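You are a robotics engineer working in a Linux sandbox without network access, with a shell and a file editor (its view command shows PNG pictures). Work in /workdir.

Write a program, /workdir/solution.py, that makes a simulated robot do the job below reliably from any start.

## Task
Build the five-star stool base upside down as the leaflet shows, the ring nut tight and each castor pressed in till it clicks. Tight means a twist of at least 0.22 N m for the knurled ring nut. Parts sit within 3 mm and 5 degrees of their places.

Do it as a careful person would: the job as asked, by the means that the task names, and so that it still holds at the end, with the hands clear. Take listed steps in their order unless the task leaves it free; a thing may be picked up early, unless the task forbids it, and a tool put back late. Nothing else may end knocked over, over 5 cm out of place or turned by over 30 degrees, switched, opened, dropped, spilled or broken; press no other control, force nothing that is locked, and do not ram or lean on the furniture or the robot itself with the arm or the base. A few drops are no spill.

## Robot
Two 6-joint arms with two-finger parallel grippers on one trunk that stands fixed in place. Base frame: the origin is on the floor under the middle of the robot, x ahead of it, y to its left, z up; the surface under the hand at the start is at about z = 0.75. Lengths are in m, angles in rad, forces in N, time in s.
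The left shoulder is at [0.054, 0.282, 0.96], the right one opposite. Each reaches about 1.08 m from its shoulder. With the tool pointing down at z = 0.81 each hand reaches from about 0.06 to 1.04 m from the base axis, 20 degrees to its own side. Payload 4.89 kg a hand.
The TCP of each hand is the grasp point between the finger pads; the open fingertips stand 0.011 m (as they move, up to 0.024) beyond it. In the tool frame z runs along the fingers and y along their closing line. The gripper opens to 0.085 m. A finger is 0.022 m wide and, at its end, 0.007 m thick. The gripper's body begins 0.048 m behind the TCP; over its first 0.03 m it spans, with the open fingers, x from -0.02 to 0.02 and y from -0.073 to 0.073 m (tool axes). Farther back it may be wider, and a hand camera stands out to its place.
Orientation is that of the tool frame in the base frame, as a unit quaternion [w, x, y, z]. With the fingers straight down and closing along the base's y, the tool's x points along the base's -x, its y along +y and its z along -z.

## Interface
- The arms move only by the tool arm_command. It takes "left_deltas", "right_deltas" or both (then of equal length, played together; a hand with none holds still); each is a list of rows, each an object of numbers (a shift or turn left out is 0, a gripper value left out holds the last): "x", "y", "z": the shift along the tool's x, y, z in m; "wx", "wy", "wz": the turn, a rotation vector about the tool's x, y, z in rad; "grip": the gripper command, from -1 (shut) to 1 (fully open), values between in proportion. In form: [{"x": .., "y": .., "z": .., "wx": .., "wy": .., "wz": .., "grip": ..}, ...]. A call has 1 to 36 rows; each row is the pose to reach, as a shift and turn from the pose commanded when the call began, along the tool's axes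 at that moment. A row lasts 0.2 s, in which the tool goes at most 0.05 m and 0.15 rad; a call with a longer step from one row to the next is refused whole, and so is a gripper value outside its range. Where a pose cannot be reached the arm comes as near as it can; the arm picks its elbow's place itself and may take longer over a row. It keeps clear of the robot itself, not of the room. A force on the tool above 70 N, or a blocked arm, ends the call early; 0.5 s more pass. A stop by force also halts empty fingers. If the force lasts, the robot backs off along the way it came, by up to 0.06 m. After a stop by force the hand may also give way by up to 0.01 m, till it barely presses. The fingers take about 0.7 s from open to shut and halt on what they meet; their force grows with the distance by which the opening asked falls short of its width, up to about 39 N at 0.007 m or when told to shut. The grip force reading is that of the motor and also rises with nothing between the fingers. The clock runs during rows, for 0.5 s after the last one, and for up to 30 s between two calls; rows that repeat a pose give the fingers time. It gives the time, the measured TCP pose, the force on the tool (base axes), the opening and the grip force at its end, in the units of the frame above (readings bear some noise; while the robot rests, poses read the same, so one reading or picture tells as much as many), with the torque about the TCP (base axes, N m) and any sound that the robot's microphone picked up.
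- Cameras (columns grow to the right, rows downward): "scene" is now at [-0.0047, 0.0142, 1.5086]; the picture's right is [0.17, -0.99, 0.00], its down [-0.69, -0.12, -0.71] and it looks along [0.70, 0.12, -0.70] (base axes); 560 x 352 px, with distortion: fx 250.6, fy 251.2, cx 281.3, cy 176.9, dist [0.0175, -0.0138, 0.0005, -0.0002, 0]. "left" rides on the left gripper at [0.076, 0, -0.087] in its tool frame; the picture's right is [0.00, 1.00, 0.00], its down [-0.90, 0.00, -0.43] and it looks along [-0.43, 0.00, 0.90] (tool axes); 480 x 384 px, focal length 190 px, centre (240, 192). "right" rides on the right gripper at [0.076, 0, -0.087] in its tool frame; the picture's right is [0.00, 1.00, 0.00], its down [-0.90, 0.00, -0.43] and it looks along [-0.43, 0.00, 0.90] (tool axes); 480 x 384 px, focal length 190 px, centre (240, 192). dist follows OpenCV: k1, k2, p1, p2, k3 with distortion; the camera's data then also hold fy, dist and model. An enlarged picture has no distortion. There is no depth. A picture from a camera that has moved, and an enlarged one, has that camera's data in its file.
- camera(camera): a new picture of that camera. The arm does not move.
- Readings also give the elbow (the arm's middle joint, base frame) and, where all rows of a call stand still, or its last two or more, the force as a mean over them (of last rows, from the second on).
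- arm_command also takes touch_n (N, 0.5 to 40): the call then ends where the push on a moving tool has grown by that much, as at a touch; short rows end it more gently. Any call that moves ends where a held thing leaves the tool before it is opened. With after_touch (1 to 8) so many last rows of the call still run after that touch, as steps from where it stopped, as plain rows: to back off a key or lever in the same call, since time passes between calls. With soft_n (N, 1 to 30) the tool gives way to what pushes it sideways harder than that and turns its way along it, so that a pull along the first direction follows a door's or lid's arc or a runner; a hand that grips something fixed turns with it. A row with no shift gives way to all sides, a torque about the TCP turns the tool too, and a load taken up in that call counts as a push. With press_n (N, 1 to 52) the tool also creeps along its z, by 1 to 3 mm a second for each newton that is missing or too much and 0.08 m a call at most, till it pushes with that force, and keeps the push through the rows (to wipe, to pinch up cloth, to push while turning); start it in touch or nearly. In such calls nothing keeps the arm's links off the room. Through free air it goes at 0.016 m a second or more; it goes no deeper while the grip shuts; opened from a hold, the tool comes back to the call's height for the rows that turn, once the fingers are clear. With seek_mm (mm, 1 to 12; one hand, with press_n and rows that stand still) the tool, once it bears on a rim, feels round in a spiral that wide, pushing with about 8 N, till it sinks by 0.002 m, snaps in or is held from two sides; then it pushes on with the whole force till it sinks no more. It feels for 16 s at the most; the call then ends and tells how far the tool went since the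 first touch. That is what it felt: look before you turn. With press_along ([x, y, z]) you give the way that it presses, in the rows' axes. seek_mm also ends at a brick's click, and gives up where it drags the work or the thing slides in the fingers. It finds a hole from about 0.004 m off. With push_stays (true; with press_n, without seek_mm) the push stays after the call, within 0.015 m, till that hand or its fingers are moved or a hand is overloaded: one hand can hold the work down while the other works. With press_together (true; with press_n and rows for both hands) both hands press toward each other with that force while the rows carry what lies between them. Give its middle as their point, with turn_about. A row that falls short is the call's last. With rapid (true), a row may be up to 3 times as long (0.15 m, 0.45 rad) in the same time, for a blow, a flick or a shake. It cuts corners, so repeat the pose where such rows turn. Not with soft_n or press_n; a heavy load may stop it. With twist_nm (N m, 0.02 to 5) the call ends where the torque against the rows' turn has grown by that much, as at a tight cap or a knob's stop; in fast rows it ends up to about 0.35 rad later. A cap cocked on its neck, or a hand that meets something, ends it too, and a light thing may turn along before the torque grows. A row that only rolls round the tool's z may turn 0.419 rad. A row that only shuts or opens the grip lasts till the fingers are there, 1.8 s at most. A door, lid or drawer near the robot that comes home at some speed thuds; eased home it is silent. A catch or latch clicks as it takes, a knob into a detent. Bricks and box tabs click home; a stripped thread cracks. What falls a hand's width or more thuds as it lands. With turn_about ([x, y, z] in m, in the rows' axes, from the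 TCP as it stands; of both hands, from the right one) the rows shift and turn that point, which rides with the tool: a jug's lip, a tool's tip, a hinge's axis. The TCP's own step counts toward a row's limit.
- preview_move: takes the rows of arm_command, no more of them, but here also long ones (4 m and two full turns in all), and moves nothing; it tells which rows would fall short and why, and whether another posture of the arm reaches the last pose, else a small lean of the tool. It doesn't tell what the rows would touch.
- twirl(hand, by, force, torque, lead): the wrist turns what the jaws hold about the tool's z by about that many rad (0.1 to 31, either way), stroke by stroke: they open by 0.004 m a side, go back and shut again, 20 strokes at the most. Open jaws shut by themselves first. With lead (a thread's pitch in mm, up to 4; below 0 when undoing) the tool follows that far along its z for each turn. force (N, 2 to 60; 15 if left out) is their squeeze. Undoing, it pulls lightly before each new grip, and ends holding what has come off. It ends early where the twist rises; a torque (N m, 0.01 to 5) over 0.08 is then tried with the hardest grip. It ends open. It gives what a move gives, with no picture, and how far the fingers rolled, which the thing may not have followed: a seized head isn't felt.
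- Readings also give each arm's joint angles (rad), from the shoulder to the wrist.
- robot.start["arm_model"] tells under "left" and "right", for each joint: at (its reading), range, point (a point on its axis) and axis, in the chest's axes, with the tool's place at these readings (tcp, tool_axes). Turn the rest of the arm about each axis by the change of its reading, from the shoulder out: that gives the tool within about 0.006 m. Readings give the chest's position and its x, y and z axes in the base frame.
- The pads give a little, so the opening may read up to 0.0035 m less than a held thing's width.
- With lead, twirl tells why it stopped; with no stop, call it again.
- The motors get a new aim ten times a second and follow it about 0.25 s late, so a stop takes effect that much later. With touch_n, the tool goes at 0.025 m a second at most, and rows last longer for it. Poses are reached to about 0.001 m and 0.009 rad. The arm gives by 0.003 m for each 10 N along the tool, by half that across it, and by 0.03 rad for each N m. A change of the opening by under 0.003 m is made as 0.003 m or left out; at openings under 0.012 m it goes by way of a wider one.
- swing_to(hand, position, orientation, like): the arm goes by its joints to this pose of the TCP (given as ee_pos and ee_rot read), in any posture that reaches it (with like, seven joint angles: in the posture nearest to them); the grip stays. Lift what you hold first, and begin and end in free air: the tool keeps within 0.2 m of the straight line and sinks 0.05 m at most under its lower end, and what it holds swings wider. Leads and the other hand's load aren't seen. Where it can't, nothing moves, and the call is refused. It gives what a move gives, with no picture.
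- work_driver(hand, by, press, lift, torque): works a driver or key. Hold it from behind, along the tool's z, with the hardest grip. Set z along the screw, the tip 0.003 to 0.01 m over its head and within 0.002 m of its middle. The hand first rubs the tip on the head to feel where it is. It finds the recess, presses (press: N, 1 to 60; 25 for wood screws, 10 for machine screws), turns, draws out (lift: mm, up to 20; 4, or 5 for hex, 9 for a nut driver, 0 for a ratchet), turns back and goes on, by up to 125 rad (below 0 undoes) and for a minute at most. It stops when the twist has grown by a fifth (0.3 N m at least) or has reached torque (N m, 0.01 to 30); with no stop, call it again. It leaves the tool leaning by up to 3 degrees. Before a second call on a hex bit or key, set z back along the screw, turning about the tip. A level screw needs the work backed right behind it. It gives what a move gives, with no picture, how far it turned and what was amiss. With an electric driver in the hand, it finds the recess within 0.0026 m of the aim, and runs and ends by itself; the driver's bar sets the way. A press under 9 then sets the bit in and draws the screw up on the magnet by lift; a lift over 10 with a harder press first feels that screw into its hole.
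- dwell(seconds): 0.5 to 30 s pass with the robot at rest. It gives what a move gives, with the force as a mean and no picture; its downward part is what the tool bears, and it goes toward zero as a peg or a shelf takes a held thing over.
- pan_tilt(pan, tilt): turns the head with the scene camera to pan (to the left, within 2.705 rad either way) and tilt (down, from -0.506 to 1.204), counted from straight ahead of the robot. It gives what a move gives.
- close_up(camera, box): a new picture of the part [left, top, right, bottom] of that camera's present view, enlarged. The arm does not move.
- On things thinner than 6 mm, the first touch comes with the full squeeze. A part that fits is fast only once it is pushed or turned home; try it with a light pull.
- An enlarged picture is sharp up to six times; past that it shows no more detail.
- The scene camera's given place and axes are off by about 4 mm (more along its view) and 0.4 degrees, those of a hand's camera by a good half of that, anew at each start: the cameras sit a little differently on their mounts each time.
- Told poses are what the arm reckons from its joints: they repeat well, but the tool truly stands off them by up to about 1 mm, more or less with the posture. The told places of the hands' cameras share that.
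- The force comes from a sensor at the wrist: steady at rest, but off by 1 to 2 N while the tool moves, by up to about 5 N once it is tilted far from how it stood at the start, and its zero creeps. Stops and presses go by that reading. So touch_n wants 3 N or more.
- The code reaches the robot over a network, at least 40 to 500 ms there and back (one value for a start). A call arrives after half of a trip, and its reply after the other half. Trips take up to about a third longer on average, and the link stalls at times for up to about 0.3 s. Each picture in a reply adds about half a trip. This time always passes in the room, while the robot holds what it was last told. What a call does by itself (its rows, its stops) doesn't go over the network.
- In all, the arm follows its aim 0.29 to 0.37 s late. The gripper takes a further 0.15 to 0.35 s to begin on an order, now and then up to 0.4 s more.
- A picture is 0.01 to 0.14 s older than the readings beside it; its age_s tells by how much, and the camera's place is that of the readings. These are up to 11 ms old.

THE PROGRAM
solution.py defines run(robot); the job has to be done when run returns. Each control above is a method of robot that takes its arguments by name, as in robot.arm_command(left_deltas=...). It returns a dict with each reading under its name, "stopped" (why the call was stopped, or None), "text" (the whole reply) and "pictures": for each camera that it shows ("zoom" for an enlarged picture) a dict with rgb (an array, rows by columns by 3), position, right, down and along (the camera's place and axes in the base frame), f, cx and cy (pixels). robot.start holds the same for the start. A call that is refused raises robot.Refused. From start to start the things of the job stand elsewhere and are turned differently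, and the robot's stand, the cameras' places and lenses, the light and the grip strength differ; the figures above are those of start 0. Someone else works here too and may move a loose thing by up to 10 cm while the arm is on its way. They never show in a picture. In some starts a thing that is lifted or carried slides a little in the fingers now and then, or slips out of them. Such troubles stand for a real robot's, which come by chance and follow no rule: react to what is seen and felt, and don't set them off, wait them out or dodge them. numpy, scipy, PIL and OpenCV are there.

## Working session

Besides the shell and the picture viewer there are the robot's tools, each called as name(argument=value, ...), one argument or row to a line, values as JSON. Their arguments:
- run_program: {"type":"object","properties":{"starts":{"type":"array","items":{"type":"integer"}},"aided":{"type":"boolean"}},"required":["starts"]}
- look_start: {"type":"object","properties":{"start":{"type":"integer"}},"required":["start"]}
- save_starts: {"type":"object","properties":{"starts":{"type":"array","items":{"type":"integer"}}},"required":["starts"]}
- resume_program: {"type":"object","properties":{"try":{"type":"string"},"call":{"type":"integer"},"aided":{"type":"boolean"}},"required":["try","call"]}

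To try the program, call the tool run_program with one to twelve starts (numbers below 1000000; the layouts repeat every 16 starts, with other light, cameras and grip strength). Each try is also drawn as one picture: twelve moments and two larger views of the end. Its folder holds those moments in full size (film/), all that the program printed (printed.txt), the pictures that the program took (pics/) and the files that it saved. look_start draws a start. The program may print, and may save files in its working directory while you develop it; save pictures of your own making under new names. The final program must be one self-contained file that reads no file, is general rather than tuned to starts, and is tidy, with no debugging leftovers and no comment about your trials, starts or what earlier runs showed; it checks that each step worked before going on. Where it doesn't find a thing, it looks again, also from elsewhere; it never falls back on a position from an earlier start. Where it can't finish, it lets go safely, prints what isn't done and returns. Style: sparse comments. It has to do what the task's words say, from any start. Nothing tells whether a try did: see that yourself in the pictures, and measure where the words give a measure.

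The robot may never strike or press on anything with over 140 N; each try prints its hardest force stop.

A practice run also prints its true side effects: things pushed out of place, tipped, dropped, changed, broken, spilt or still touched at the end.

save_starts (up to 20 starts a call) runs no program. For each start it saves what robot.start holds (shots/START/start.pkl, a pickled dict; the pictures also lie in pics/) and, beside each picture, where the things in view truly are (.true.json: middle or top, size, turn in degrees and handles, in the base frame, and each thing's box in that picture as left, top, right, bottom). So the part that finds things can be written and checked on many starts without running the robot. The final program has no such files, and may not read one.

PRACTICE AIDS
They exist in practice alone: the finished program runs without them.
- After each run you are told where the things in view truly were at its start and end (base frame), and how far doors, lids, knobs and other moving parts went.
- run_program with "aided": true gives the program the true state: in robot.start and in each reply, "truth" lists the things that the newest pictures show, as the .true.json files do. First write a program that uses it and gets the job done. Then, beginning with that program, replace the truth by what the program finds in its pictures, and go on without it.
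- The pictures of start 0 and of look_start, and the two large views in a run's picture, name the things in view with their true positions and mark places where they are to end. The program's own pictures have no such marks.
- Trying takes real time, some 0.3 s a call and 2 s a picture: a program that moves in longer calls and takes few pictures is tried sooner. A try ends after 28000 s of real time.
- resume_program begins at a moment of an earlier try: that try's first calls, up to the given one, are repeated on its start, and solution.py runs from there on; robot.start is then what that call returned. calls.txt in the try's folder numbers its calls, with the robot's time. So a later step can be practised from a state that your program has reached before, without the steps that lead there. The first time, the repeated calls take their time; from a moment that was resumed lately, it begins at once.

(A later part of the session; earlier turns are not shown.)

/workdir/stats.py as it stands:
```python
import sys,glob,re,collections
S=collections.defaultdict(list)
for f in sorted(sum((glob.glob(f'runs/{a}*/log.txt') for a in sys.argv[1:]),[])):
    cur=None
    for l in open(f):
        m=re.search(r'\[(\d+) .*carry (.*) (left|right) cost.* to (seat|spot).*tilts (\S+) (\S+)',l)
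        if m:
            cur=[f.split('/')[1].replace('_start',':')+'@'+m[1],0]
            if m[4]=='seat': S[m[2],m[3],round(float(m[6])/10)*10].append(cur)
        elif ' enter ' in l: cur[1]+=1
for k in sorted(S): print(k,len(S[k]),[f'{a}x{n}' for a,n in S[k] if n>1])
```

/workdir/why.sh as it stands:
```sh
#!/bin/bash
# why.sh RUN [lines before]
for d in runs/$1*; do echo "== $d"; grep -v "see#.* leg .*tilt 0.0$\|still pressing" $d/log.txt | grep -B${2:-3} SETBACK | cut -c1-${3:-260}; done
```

run_program(
  starts=[67,74,75,76,77,78,79,80,81,82],
)

```text
start 67: the program ran to its end; ended at 1136 s after 549 calls; force stops 0; side effects: none; picture: runs/035_start67/film.png
truly, at the start (base frame, m): slotted hub middle [0.78, 0.237, 0.783], turned -13.0 degrees; aluminium leg middle [0.607, 0.575, 0.777], turned -90.0 degrees; nylon sleeve middle [0.683, -0.082, 0.772], turned 76.0 degrees; aluminium leg middle [0.663, 0.575, 0.777], turned -90.0 degrees; nylon sleeve middle [0.755, -0.104, 0.771], turned 113.0 degrees; aluminium leg middle [0.719, 0.575, 0.777], turned -90.0 degrees; nylon sleeve middle [0.683, -0.128, 0.771], turned -125.0 degrees; aluminium leg middle [0.775, 0.575, 0.777], turned -90.0 degrees; nylon sleeve middle [0.797, -0.049, 0.771], turned -13.0 degrees; aluminium leg middle [0.831, 0.575, 0.777], turned -90.0 degrees; nylon sleeve middle [0.918, -0.069, 0.771], turned 61.0 degrees; retaining plate middle [0.922, 0.62, 0.767], turned -90.0 degrees; push-in castor middle [0.599, -0.201, 0.783], turned 0.0 degrees; push-in castor middle [0.618, -0.111, 0.783], turned 12.0 degrees; push-in castor middle [0.702, -0.188, 0.783], turned 85.0 degrees; push-in castor middle [0.847, -0.107, 0.783], turned 69.0 degrees
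truly, at the end (base frame, m): slotted hub middle [0.728, 0.232, 0.783], turned 15.0 degrees; aluminium leg middle [0.761, 0.113, 0.768], turned -74.0 degrees; nylon sleeve middle [0.924, 0.221, 0.776], turned 42.0 degrees; aluminium leg middle [0.634, 0.301, 0.768], turned 143.0 degrees; nylon sleeve middle [0.796, 0.411, 0.776], turned 148.0 degrees; aluminium leg middle [0.77, 0.34, 0.768], turned 70.0 degrees; aluminium leg middle [0.848, 0.223, 0.768], turned -2.0 degrees; nylon sleeve middle [0.574, 0.346, 0.776], turned 24.0 degrees; aluminium leg middle [0.629, 0.161, 0.768], turned -146.0 degrees; nylon sleeve middle [0.782, 0.04, 0.776], turned 66.0 degrees; retaining plate middle [0.728, 0.228, 0.794], turned -121.0 degrees; push-in castor middle [0.786, 0.025, 0.81], turned -73.0 degrees; push-in castor middle [0.561, 0.356, 0.81], turned 143.0 degrees; push-in castor middle [0.554, 0.11, 0.81], turned -145.0 degrees; push-in castor middle [0.801, 0.426, 0.81], turned 70.0 degrees; push-in castor middle [0.939, 0.22, 0.81], turned -1.0 degrees
The base is built.

start 74: the program ran to its end; ended at 1102 s after 553 calls; force stops 0; side effects: none; picture: runs/035_start74/film.png
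truly, at the start (base frame, m): slotted hub middle [0.744, 0.226, 0.783], turned -132.0 degrees; aluminium leg middle [0.61, 0.553, 0.777], turned -88.0 degrees; nylon sleeve middle [0.587, -0.039, 0.771], turned 32.0 degrees; aluminium leg middle [0.666, 0.554, 0.777], turned -88.0 degrees; nylon sleeve middle [0.684, -0.01, 0.771], turned -143.0 degrees; aluminium leg middle [0.722, 0.556, 0.777], turned -88.0 degrees; nylon sleeve middle [0.728, -0.112, 0.771], turned -81.0 degrees; aluminium leg middle [0.778, 0.557, 0.777], turned -88.0 degrees; nylon sleeve middle [0.838, 0.074, 0.762], turned 136.0 degrees; aluminium leg middle [0.834, 0.559, 0.777], turned -88.0 degrees; nylon sleeve middle [0.859, -0.068, 0.771], turned 54.0 degrees; retaining plate middle [0.924, 0.607, 0.767], turned -88.0 degrees; push-in castor middle [0.574, -0.241, 0.777], turned 131.0 degrees; push-in castor middle [0.618, -0.118, 0.783], turned 52.0 degrees; push-in castor middle [0.741, -0.199, 0.783], turned -7.0 degrees; push-in castor middle [1.001, -0.118, 0.774], turned 81.0 degrees
truly, at the end (base frame, m): slotted hub middle [0.733, 0.217, 0.783], turned -130.0 degrees; aluminium leg middle [0.638, 0.295, 0.768], turned 141.0 degrees; nylon sleeve middle [0.925, 0.21, 0.776], turned 60.0 degrees; aluminium leg middle [0.773, 0.331, 0.768], turned 69.0 degrees; nylon sleeve middle [0.567, 0.112, 0.776], turned -147.0 degrees; aluminium leg middle [0.85, 0.213, 0.768], turned -2.0 degrees; nylon sleeve middle [0.579, 0.342, 0.776], turned -30.0 degrees; aluminium leg middle [0.762, 0.105, 0.768], turned -74.0 degrees; nylon sleeve middle [0.8, 0.402, 0.776], turned 159.0 degrees; aluminium leg middle [0.63, 0.154, 0.768], turned -146.0 degrees; nylon sleeve middle [0.783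, 0.032, 0.776], turned 55.0 degrees; retaining plate middle [0.73, 0.22, 0.794], turned -120.0 degrees; push-in castor middle [0.787, 0.017, 0.81], turned -74.0 degrees; push-in castor middle [0.554, 0.104, 0.81], turned -147.0 degrees; push-in castor middle [0.566, 0.352, 0.81], turned 141.0 degrees; push-in castor middle [0.941, 0.209, 0.81], turned -2.0 degrees
The base is built.

start 75: the program ran to its end; ended at 1085 s after 546 calls; force stops 0; side effects: none; picture: runs/035_start75/film.png
truly, at the start (base frame, m): slotted hub middle [0.744, 0.207, 0.783], turned 170.0 degrees; aluminium leg middle [0.62, 0.579, 0.777], turned -91.0 degrees; nylon sleeve middle [0.585, -0.029, 0.771], turned 6.0 degrees; aluminium leg middle [0.676, 0.577, 0.777], turned -91.0 degrees; nylon sleeve middle [0.619, -0.145, 0.771], turned -136.0 degrees; aluminium leg middle [0.732, 0.576, 0.777], turned -91.0 degrees; nylon sleeve middle [0.736, -0.071, 0.771], turned 117.0 degrees; aluminium leg middle [0.788, 0.575, 0.777], turned -91.0 degrees; nylon sleeve middle [0.788, -0.054, 0.771], turned 113.0 degrees; aluminium leg middle [0.844, 0.573, 0.777], turned -91.0 degrees; nylon sleeve middle [0.952, 0.014, 0.762], turned -166.0 degrees; retaining plate middle [0.936, 0.616, 0.767], turned -91.0 degrees; push-in castor middle [0.603, -0.237, 0.781], turned 59.0 degrees; push-in castor middle [0.68, -0.113, 0.803], turned -90.0 degrees; push-in castor middle [0.68, -0.185, 0.783], turned 88.0 degrees; push-in castor middle [0.82, -0.113, 0.803], turned -90.0 degrees
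truly, at the end (base frame, m): slotted hub middle [0.732, 0.227, 0.783], turned 159.0 degrees; aluminium leg middle [0.64, 0.305, 0.768], turned 142.0 degrees; nylon sleeve middle [0.8, 0.414, 0.776], turned 40.0 degrees; aluminium leg middle [0.774, 0.342, 0.768], turned 71.0 degrees; nylon sleeve middle [0.929, 0.224, 0.776], turned -152.0 degrees; aluminium leg middle [0.766, 0.116, 0.768], turned -74.0 degrees; nylon sleeve middle [0.581, 0.352, 0.776], turned 158.0 degrees; aluminium leg middle [0.853, 0.226, 0.768], turned -1.0 degrees; nylon sleeve middle [0.572, 0.121, 0.776], turned 112.0 degrees; aluminium leg middle [0.634, 0.164, 0.768], turned -146.0 degrees; nylon sleeve middle [0.787, 0.043, 0.776], turned -166.0 degrees; retaining plate middle [0.733, 0.231, 0.794], turned -119.0 degrees; push-in castor middle [0.569, 0.362, 0.81], turned 142.0 degrees; push-in castor middle [0.805, 0.429, 0.81], turned 70.0 degrees; push-in castor middle [0.559, 0.112, 0.81], turned -145.0 degrees; push-in castor middle [0.792, 0.028, 0.81], turned -73.0 degrees
Trying again: the fingers missed a ring nut.
The base is built.

start 76: the program ran to its end; ended at 1292 s after 611 calls; force stops 0; side effects: none; picture: runs/035_start76/film.png
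truly, at the start (base frame, m): slotted hub middle [0.79, 0.138, 0.783], turned -25.0 degrees; aluminium leg middle [0.607, 0.475, 0.777], turned -90.0 degrees; nylon sleeve middle [0.607, -0.183, 0.771], turned -74.0 degrees; aluminium leg middle [0.663, 0.476, 0.777], turned -90.0 degrees; nylon sleeve middle [0.773, -0.072, 0.76], turned 157.0 degrees; aluminium leg middle [0.719, 0.476, 0.777], turned -90.0 degrees; nylon sleeve middle [0.567, -0.106, 0.762], turned -33.0 degrees; aluminium leg middle [0.775, 0.476, 0.777], turned -90.0 degrees; nylon sleeve middle [0.988, -0.115, 0.762], turned -104.0 degrees; aluminium leg middle [0.831, 0.477, 0.777], turned -90.0 degrees; nylon sleeve middle [0.836, -0.118, 0.771], turned 51.0 degrees; retaining plate middle [0.922, 0.523, 0.767], turned -90.0 degrees; push-in castor middle [0.565, -0.301, 0.782], turned -22.0 degrees; push-in castor middle [0.751, -0.213, 0.783], turned -169.0 degrees; push-in castor middle [0.754, -0.307, 0.783], turned 12.0 degrees; push-in castor middle [0.82, -0.213, 0.803], turned -90.0 degrees
truly, at the end (base frame, m): slotted hub middle [0.724, 0.131, 0.783], turned -59.0 degrees; aluminium leg middle [0.629, 0.205, 0.768], turned 141.0 degrees; aluminium leg middle [0.765, 0.24, 0.768], turned 69.0 degrees; nylon sleeve middle [0.792, 0.311, 0.776], turned 125.0 degrees; aluminium leg middle [0.75, 0.013, 0.768], turned -75.0 degrees; nylon sleeve middle [0.556, 0.025, 0.776], turned -26.0 degrees; aluminium leg middle [0.84, 0.121, 0.768], turned -3.0 degrees; aluminium leg middle [0.619, 0.066, 0.768], turned -147.0 degrees; retaining plate middle [0.719, 0.129, 0.794], turned -119.0 degrees; push-in castor middle [0.798, 0.325, 0.81], turned 69.0 degrees; push-in castor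 middle [0.542, 0.016, 0.81], turned -147.0 degrees; push-in castor middle [0.558, 0.263, 0.81], turned 141.0 degrees; push-in castor middle [0.773, -0.075, 0.81], turned -75.0 degrees; push-in castor middle [0.931, 0.117, 0.81], turned 0.0 degrees; knurled ring nut middle [0.72, 0.129, 0.809], turned -123.0 degrees
Trying again: a castor slipped out of the fingers.
Trying again: a castor was not found.
The base is built.

start 77: the program ran to its end; ended at 1059 s after 559 calls; force stops 0; side effects: none; picture: runs/035_start77/film.png
truly, at the start (base frame, m): slotted hub middle [0.73, 0.259, 0.783], turned -146.0 degrees; aluminium leg middle [0.625, 0.561, 0.777], turned -90.0 degrees; nylon sleeve middle [0.552, -0.095, 0.76], turned 55.0 degrees; aluminium leg middle [0.681, 0.561, 0.777], turned -90.0 degrees; nylon sleeve middle [0.662, 0.012, 0.76], turned 148.0 degrees; aluminium leg middle [0.737, 0.562, 0.777], turned -90.0 degrees; nylon sleeve middle [0.615, -0.073, 0.771], turned 90.0 degrees; aluminium leg middle [0.793, 0.562, 0.777], turned -90.0 degrees; nylon sleeve middle [0.786, -0.045, 0.771], turned 60.0 degrees; aluminium leg middle [0.849, 0.562, 0.777], turned -90.0 degrees; nylon sleeve middle [0.944, 0.013, 0.762], turned -159.0 degrees; retaining plate middle [0.94, 0.608, 0.767], turned -90.0 degrees; push-in castor middle [0.562, -0.197, 0.78], turned 170.0 degrees; push-in castor middle [0.681, -0.14, 0.789], turned 71.0 degrees; push-in castor middle [0.664, -0.264, 0.774], turned 127.0 degrees; push-in castor middle [0.801, -0.151, 0.783], turned 159.0 degrees
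truly, at the end (base frame, m): slotted hub middle [0.739, 0.221, 0.783], turned -129.0 degrees; aluminium leg middle [0.77, 0.109, 0.768], turned -73.0 degrees; nylon sleeve middle [0.577, 0.111, 0.776], turned 66.0 degrees; aluminium leg middle [0.641, 0.296, 0.768], turned 143.0 degrees; nylon sleeve middle [0.792, 0.036, 0.776], turned 103.0 degrees; aluminium leg middle [0.776, 0.336, 0.768], turned 71.0 degrees; aluminium leg middle [0.856, 0.22, 0.768], turned -1.0 degrees; nylon sleeve middle [0.581, 0.341, 0.776], turned 84.0 degrees; aluminium leg middle [0.638, 0.155, 0.768], turned -144.0 degrees; retaining plate middle [0.736, 0.223, 0.794], turned -111.0 degrees; push-in castor middle [0.947, 0.219, 0.81], turned -1.0 degrees; push-in castor middle [0.564, 0.102, 0.81], turned -145.0 degrees; push-in castor middle [0.568, 0.35, 0.81], turned 143.0 degrees; push-in castor middle [0.805, 0.422, 0.81], turned 71.0 degrees; push-in castor middle [0.797, 0.021, 0.81], turned -73.0 degrees; knurled ring nut middle [0.736, 0.223, 0.809], turned 9.0 degrees
Trying again: a castor slipped out of the fingers.
The base is built.

start 78: the program ran to its end; ended at 1229 s after 635 calls; force stops 0; side effects: none; picture: runs/035_start78/film.png
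truly, at the start (base frame, m): slotted hub middle [0.835, 0.383, 0.783], turned 99.0 degrees; aluminium leg middle [0.611, 0.681, 0.777], turned -91.0 degrees; nylon sleeve middle [0.777, 0.021, 0.771], turned 62.0 degrees; aluminium leg middle [0.667, 0.68, 0.777], turned -91.0 degrees; nylon sleeve middle [0.705, 0.035, 0.771], turned 23.0 degrees; aluminium leg middle [0.723, 0.679, 0.777], turned -91.0 degrees; nylon sleeve middle [0.763, 0.082, 0.771], turned 11.0 degrees; aluminium leg middle [0.779, 0.678, 0.777], turned -91.0 degrees; nylon sleeve middle [0.865, 0.192, 0.762], turned -33.0 degrees; aluminium leg middle [0.835, 0.677, 0.777], turned -91.0 degrees; nylon sleeve middle [0.821, 0.123, 0.762], turned 151.0 degrees; retaining plate middle [0.927, 0.721, 0.767], turned -91.0 degrees; push-in castor middle [0.613, -0.108, 0.783], turned 27.0 degrees; push-in castor middle [0.615, -0.017, 0.783], turned 30.0 degrees; push-in castor middle [0.75, -0.085, 0.803], turned -90.0 degrees; push-in castor middle [0.852, -0.025, 0.783], turned -81.0 degrees
truly, at the end (base frame, m): slotted hub middle [0.728, 0.331, 0.783], turned 87.0 degrees; aluminium leg middle [0.851, 0.325, 0.768], turned -3.0 degrees; aluminium leg middle [0.632, 0.265, 0.768], turned -147.0 degrees; aluminium leg middle [0.773, 0.442, 0.768], turned 70.0 degrees; nylon sleeve middle [0.569, 0.224, 0.776], turned 1.0 degrees; aluminium leg middle [0.639, 0.406, 0.768], turned 141.0 degrees; aluminium leg middle [0.764, 0.216, 0.768], turned -74.0 degrees; retaining plate middle [0.732, 0.33, 0.794], turned -124.0 degrees; push-in castor middle [0.789, 0.128, 0.81], turned -74.0 degrees; push-in castor middle [0.568, 0.463, 0.81], turned 142.0 degrees; push-in castor middle [0.805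, 0.528, 0.81], turned 71.0 degrees; push-in castor middle [0.943, 0.321, 0.81], turned -2.0 degrees; push-in castor middle [0.555, 0.215, 0.81], turned -146.0 degrees; knurled ring nut middle [0.732, 0.331, 0.809], turned 24.0 degrees
Trying again: a leg slipped out of the fingers.
Trying again: a leg slipped out of the fingers.
Trying again: a leg slipped out of the fingers.
Trying again: a castor slipped out of the fingers.
The base is built.

start 79: the program ran to its end; ended at 1135 s after 568 calls; force stops 0; side effects: none; picture: runs/035_start79/film.png
truly, at the start (base frame, m): slotted hub middle [0.746, 0.217, 0.783], turned -163.0 degrees; aluminium leg middle [0.607, 0.574, 0.777], turned -90.0 degrees; nylon sleeve middle [0.646, 0.022, 0.759], turned 180.0 degrees; aluminium leg middle [0.663, 0.574, 0.777], turned -90.0 degrees; nylon sleeve middle [0.621, -0.122, 0.771], turned -1.0 degrees; aluminium leg middle [0.719, 0.574, 0.777], turned -90.0 degrees; nylon sleeve middle [0.595, -0.032, 0.771], turned -178.0 degrees; aluminium leg middle [0.775, 0.574, 0.777], turned -90.0 degrees; nylon sleeve middle [0.865, 0.067, 0.762], turned -16.0 degrees; aluminium leg middle [0.831, 0.574, 0.777], turned -90.0 degrees; nylon sleeve middle [0.907, 0.013, 0.762], turned -147.0 degrees; retaining plate middle [0.922, 0.62, 0.767], turned -90.0 degrees; push-in castor middle [0.57, -0.202, 0.783], turned -135.0 degrees; push-in castor middle [0.716, -0.1, 0.783], turned 150.0 degrees; push-in castor middle [0.74, -0.199, 0.783], turned 55.0 degrees; push-in castor middle [0.876, -0.139, 0.783], turned -147.0 degrees
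truly, at the end (base frame, m): slotted hub middle [0.73, 0.226, 0.783], turned -129.0 degrees; aluminium leg middle [0.634, 0.304, 0.768], turned 142.0 degrees; nylon sleeve middle [0.784, 0.042, 0.776], turned 152.0 degrees; aluminium leg middle [0.768, 0.341, 0.768], turned 70.0 degrees; aluminium leg middle [0.761, 0.114, 0.768], turned -73.0 degrees; nylon sleeve middle [0.922, 0.223, 0.776], turned -151.0 degrees; aluminium leg middle [0.846, 0.225, 0.768], turned -1.0 degrees; nylon sleeve middle [0.794, 0.412, 0.776], turned 11.0 degrees; aluminium leg middle [0.627, 0.164, 0.768], turned -147.0 degrees; nylon sleeve middle [0.564, 0.123, 0.776], turned -145.0 degrees; retaining plate middle [0.727, 0.229, 0.794], turned -125.0 degrees; push-in castor middle [0.551, 0.113, 0.81], turned -145.0 degrees; push-in castor middle [0.799, 0.427, 0.81], turned 70.0 degrees; push-in castor middle [0.788, 0.027, 0.81], turned -73.0 degrees; push-in castor middle [0.562, 0.36, 0.81], turned 143.0 degrees; push-in castor middle [0.938, 0.225, 0.81], turned 7.0 degrees
The base is built.

start 80: the program ran to its end; ended at 978 s after 533 calls; force stops 0; side effects: none; picture: runs/035_start80/film.png
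truly, at the start (base frame, m): slotted hub middle [0.823, 0.167, 0.783], turned -49.0 degrees; aluminium leg middle [0.607, 0.524, 0.777], turned -90.0 degrees; nylon sleeve middle [0.579, -0.253, 0.771], turned -141.0 degrees; aluminium leg middle [0.663, 0.524, 0.777], turned -90.0 degrees; nylon sleeve middle [0.763, -0.091, 0.771], turned -55.0 degrees; aluminium leg middle [0.719, 0.524, 0.777], turned -90.0 degrees; nylon sleeve middle [0.715, -0.09, 0.771], turned -56.0 degrees; aluminium leg middle [0.775, 0.524, 0.777], turned -90.0 degrees; nylon sleeve middle [0.796, -0.011, 0.762], turned 110.0 degrees; aluminium leg middle [0.831, 0.524, 0.777], turned -90.0 degrees; nylon sleeve middle [0.897, -0.112, 0.771], turned -69.0 degrees; retaining plate middle [0.922, 0.57, 0.767], turned -90.0 degrees; push-in castor middle [0.591, -0.164, 0.785], turned 168.0 degrees; push-in castor middle [0.668, -0.158, 0.803], turned -91.0 degrees; push-in castor middle [0.819, -0.256, 0.783], turned -62.0 degrees; push-in castor middle [1.004, -0.111, 0.774], turned 104.0 degrees
truly, at the end (base frame, m): slotted hub middle [0.727, 0.184, 0.783], turned -57.0 degrees; aluminium leg middle [0.63, 0.255, 0.768], turned 142.0 degrees; aluminium leg middle [0.763, 0.294, 0.768], turned 71.0 degrees; nylon sleeve middle [0.571, 0.302, 0.776], turned -40.0 degrees; aluminium leg middle [0.758, 0.067, 0.768], turned -73.0 degrees; nylon sleeve middle [0.918, 0.175, 0.776], turned -32.0 degrees; aluminium leg middle [0.843, 0.177, 0.768], turned -2.0 degrees; nylon sleeve middle [0.788, 0.366, 0.776], turned 136.0 degrees; aluminium leg middle [0.625, 0.114, 0.768], turned -145.0 degrees; nylon sleeve middle [0.78, -0.005, 0.776], turned -69.0 degrees; retaining plate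 middle [0.724, 0.181, 0.794], turned -123.0 degrees; push-in castor middle [0.792, 0.381, 0.81], turned 74.0 degrees; push-in castor middle [0.55, 0.062, 0.81], turned -145.0 degrees; push-in castor middle [0.934, 0.174, 0.81], turned -2.0 degrees; push-in castor middle [0.558, 0.311, 0.81], turned 142.0 degrees; push-in castor middle [0.785, -0.02, 0.81], turned -73.0 degrees
The base is built.

start 81: the program ran to its end; ended at 1148 s after 566 calls; force stops 0; side effects: none; picture: runs/035_start81/film.png
truly, at the start (base frame, m): slotted hub middle [0.809, 0.273, 0.783], turned -174.0 degrees; aluminium leg middle [0.626, 0.58, 0.777], turned -93.0 degrees; nylon sleeve middle [0.565, -0.012, 0.762], turned 71.0 degrees; aluminium leg middle [0.682, 0.577, 0.777], turned -93.0 degrees; nylon sleeve middle [0.778, -0.046, 0.771], turned 5.0 degrees; aluminium leg middle [0.738, 0.574, 0.777], turned -93.0 degrees; nylon sleeve middle [0.655, -0.113, 0.771], turned -121.0 degrees; aluminium leg middle [0.794, 0.57, 0.777], turned -93.0 degrees; nylon sleeve middle [0.986, -0.011, 0.762], turned 156.0 degrees; aluminium leg middle [0.849, 0.567, 0.777], turned -93.0 degrees; nylon sleeve middle [0.849, -0.034, 0.771], turned -93.0 degrees; retaining plate middle [0.943, 0.607, 0.767], turned -93.0 degrees; push-in castor middle [0.616, -0.193, 0.783], turned 24.0 degrees; push-in castor middle [0.591, -0.107, 0.783], turned -160.0 degrees; push-in castor middle [0.77, -0.205, 0.784], turned -29.0 degrees; push-in castor middle [0.82, -0.113, 0.803], turned -90.0 degrees
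truly, at the end (base frame, m): slotted hub middle [0.738, 0.223, 0.783], turned 159.0 degrees; aluminium leg middle [0.773, 0.112, 0.768], turned -73.0 degrees; nylon sleeve middle [0.806, 0.41, 0.776], turned 115.0 degrees; aluminium leg middle [0.646, 0.301, 0.768], turned 142.0 degrees; nylon sleeve middle [0.795, 0.04, 0.776], turned 8.0 degrees; aluminium leg middle [0.78, 0.339, 0.768], turned 71.0 degrees; nylon sleeve middle [0.579, 0.117, 0.776], turned -101.0 degrees; aluminium leg middle [0.859, 0.223, 0.768], turned -1.0 degrees; nylon sleeve middle [0.935, 0.221, 0.776], turned 156.0 degrees; aluminium leg middle [0.641, 0.16, 0.768], turned -145.0 degrees; nylon sleeve middle [0.586, 0.347, 0.776], turned -83.0 degrees; retaining plate middle [0.741, 0.228, 0.794], turned -110.0 degrees; push-in castor middle [0.574, 0.357, 0.81], turned 142.0 degrees; push-in castor middle [0.566, 0.108, 0.81], turned -144.0 degrees; push-in castor middle [0.811, 0.425, 0.81], turned 71.0 degrees; push-in castor middle [0.8, 0.025, 0.81], turned -73.0 degrees
Trying again: the fingers missed a sleeve.
The base is built.

start 82: the program ran to its end; ended at 1145 s after 603 calls; force stops 0; side effects: none; picture: runs/035_start82/film.png
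truly, at the start (base frame, m): slotted hub middle [0.727, 0.112, 0.783], turned -71.0 degrees; aluminium leg middle [0.607, 0.475, 0.777], turned -90.0 degrees; nylon sleeve middle [0.77, -0.122, 0.771], turned -25.0 degrees; aluminium leg middle [0.663, 0.475, 0.777], turned -90.0 degrees; nylon sleeve middle [0.608, -0.181, 0.771], turned 158.0 degrees; aluminium leg middle [0.719, 0.475, 0.777], turned -90.0 degrees; nylon sleeve middle [0.738, -0.186, 0.771], turned 117.0 degrees; aluminium leg middle [0.775, 0.475, 0.777], turned -90.0 degrees; nylon sleeve middle [0.982, -0.141, 0.762], turned 117.0 degrees; aluminium leg middle [0.831, 0.475, 0.777], turned -90.0 degrees; nylon sleeve middle [0.805, -0.021, 0.762], turned -22.0 degrees; retaining plate middle [0.922, 0.52, 0.767], turned -90.0 degrees; push-in castor middle [0.628, -0.287, 0.783], turned -25.0 degrees; push-in castor middle [0.636, -0.112, 0.783], turned 69.0 degrees; push-in castor middle [0.718, -0.267, 0.784], turned 172.0 degrees; push-in castor middle [0.82, -0.213, 0.803], turned -90.0 degrees
truly, at the end (base frame, m): slotted hub middle [0.722, 0.132, 0.783], turned -57.0 degrees; aluminium leg middle [0.837, 0.124, 0.768], turned -2.0 degrees; nylon sleeve middle [0.558, 0.019, 0.776], turned -20.0 degrees; aluminium leg middle [0.625, 0.203, 0.768], turned 142.0 degrees; nylon sleeve middle [0.565, 0.249, 0.776], turned -161.0 degrees; aluminium leg middle [0.759, 0.241, 0.768], turned 71.0 degrees; nylon sleeve middle [0.912, 0.122, 0.776], turned 144.0 degrees; aluminium leg middle [0.752, 0.015, 0.768], turned -73.0 degrees; nylon sleeve middle [0.774, -0.057, 0.776], turned 115.0 degrees; aluminium leg middle [0.62, 0.062, 0.768], turned -145.0 degrees; nylon sleeve middle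 [0.784, 0.313, 0.776], turned -3.0 degrees; retaining plate middle [0.718, 0.129, 0.794], turned -126.0 degrees; push-in castor middle [0.552, 0.258, 0.81], turned 143.0 degrees; push-in castor middle [0.545, 0.01, 0.81], turned -146.0 degrees; push-in castor middle [0.789, 0.328, 0.81], turned 71.0 degrees; push-in castor middle [0.779, -0.072, 0.81], turned -72.0 degrees
Trying again: the fingers missed a sleeve.
Trying again: a castor shifted in the fingers.
The base is built.
```

```bash
cd /workdir; python3 stats.py 035 | grep -v "\[\]" | cut -c1-200; grep "leant\|blocked\|out of reach" runs/035*/log.txt | cut -c1-250; ./why.sh 035 2 150
```

```text
('castor', 'right', 50) 23 ['035:75@429x2', '035:76@572x2', '035:82@415x3']
('leg', 'left', 0) 52 ['035:79@153x2']
('sleeve', 'left', 0) 34 ['035:74@316x2', '035:79@363x2']
('sleeve', 'right', 0) 5 ['035:74@344x2', '035:81@292x2']
== runs/035_start67
== runs/035_start74
== runs/035_start75
[181 t336 c67] carry ring nut left cost 2.76 [977.55 472.67 763.46] to seat [732.86 229.44 800.76] tilts 7.09 20.0
[184 t342 c67]   grip 0.0 56.5 [-0.9 -1.7  4.6]
[184 t342 c67] SETBACK the fingers missed a ring nut
== runs/035_start76
[441 t882 c96]   grip 57.6 58.03 [-0.4  0.7  3.2]
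[443 t885 c96]    STOP arm_command stopped in row 6 (right hand): the held thing left the tool; the commanded pose is now the measured one
[443 t885 c96] SETBACK a castor slipped out of the fingers
--
[548 t1159 c144]    EXTRA arm_command {'heard': 'snap'}
[548 t1159 c144]   press 32 [ 2.17 -1.13  3.89] [-8.7 -0.1 30.8]
[550 t1163 c144] SETBACK a castor was not found
== runs/035_start77
[460 t848 c104]   grip 57.6 58.03 [-0.3 -0.5 -0.8]
[462 t852 c104]    STOP arm_command stopped in row 10 (right hand): the held thing left the tool; the commanded pose is now the measured one
[462 t852 c104] SETBACK a castor slipped out of the fingers
== runs/035_start78
[116 t207 c58]   grip 28.5 28.3 [-0.8 -0.4  0.2]
[118 t209 c58]    STOP arm_command stopped in row 1 (left hand): the held thing left the tool; the commanded pose is now the measured one
[118 t209 c58] SETBACK a leg slipped out of the fingers
--
[144 t257 c67]   grip 28.5 28.3 [-1.1 -0.1 -0.4]
[145 t258 c67]    STOP arm_command stopped in row 2 (left hand): the held thing left the tool; the commanded pose is now the measured one
[145 t258 c67] SETBACK a leg slipped out of the fingers
--
[229 t400 c84]    STOP arm_command stopped in row 5 (left hand): the held thing left the tool; the commanded pose is now the measured one
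[229 t400 c84]    EXTRA arm_command {'heard': 'thud'}
[229 t400 c84] SETBACK a leg slipped out of the fingers
--
[562 t1058 c130]    STOP arm_command stopped in row 10 (right hand): the held thing left the tool; the commanded pose is now the measured one
[562 t1058 c130]    EXTRA arm_command {'heard': 'thud'}
[562 t1058 c130] SETBACK a castor slipped out of the fingers
== runs/035_start79
== runs/035_start80
== runs/035_start81
[266 t537 c73] carry sleeve left cost 0.72 [778.23 -46.77 772.52] to seat [807.51 409.22 762.9 ] tilts 0.0 0.0
[269 t543 c73]   grip 0.0 23 [-0.2 -0.2  0.4]
[269 t543 c73] SETBACK the fingers missed a sleeve
== runs/035_start82
[72 t138 c53] carry sleeve left cost 1.84 [804.82 -21.35 763.  ] to spot [654.75 289.85 749.7 ] tilts 0.0 0.0
[75 t146 c53]   grip 0.0 23 [ 0.  -0.2  0.9]
[75 t146 c53] SETBACK the fingers missed a sleeve
--
[441 t780 c111]   off [ 0.04  0.37 28.31] [-0.05 -1.17 -0.  ]
[445 t784 c112]   see#163 castor 0.62 moved [-0.48  0.16 -0.13] [-0.   -0.03  1.55] at [558.37  20.39 788.85] tilt 0.26
[445 t784 c112] SETBACK a castor shifted in the fingers
```

```bash
cd /workdir && python3 build.py && wc solution.py && grep -n -i -E "DEV|log\(|note\(|checkpoint|pickle|open\(|truth|start [0-9]|trial|debug" solution.py | head -30; awk 'length>120' solution.py | wc -l; awk '{ if (length>m) m=length } END {print m}' solution.py; cat build.py
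```

```text
 1841 11051 89261 solution.py
187:        key = (*np.round(unit(offset) * 6).astype(int), round(2 * np.log(norm(offset))))
457:        soft = np.log(cv2.GaussianBlur(self.rgb, (0, 0), 1.0) + 6)
498:        blur = 1.4 ** round(np.log(max(blur, 1)) / np.log(1.4))
641:def propose(shape, view, trials, blur):
642:    """Rough matches, best first, from (attitude, places) trials."""
644:    for attitude, places in trials:
814:        """Views, each with (attitude, places) trials. More effort takes in tumbled and half hidden parts."""
848:        rough = [match for view, trials in self.searches(shape, views, effort)
849:                 for match in distinct(shape, propose(shape, view, trials, 0.5 * shape.grain), 2)]
10
128
"""build.py [dev SCRIPT [checkpoint.pkl]]  -> solution.py"""
import sys,glob,base64
src=''.join(open(f).read() for f in sorted(glob.glob('/workdir/src/[0-8]*.py')))
if len(sys.argv)>1:
    src+=open('/workdir/dev/hooks.py').read()
    src+='STATE = %r\n'%(base64.b64encode(open(sys.argv[3],'rb').read()) if len(sys.argv)>3 else None)
    src+=open('/workdir/dev/'+sys.argv[2]).read()
else:
    src=''.join(l for l in src.splitlines(True) if not l.rstrip().endswith('# DEV')).rstrip()+'\n'
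open('/workdir/solution.py','w').write(src)
compile(src,'solution.py','exec')
```

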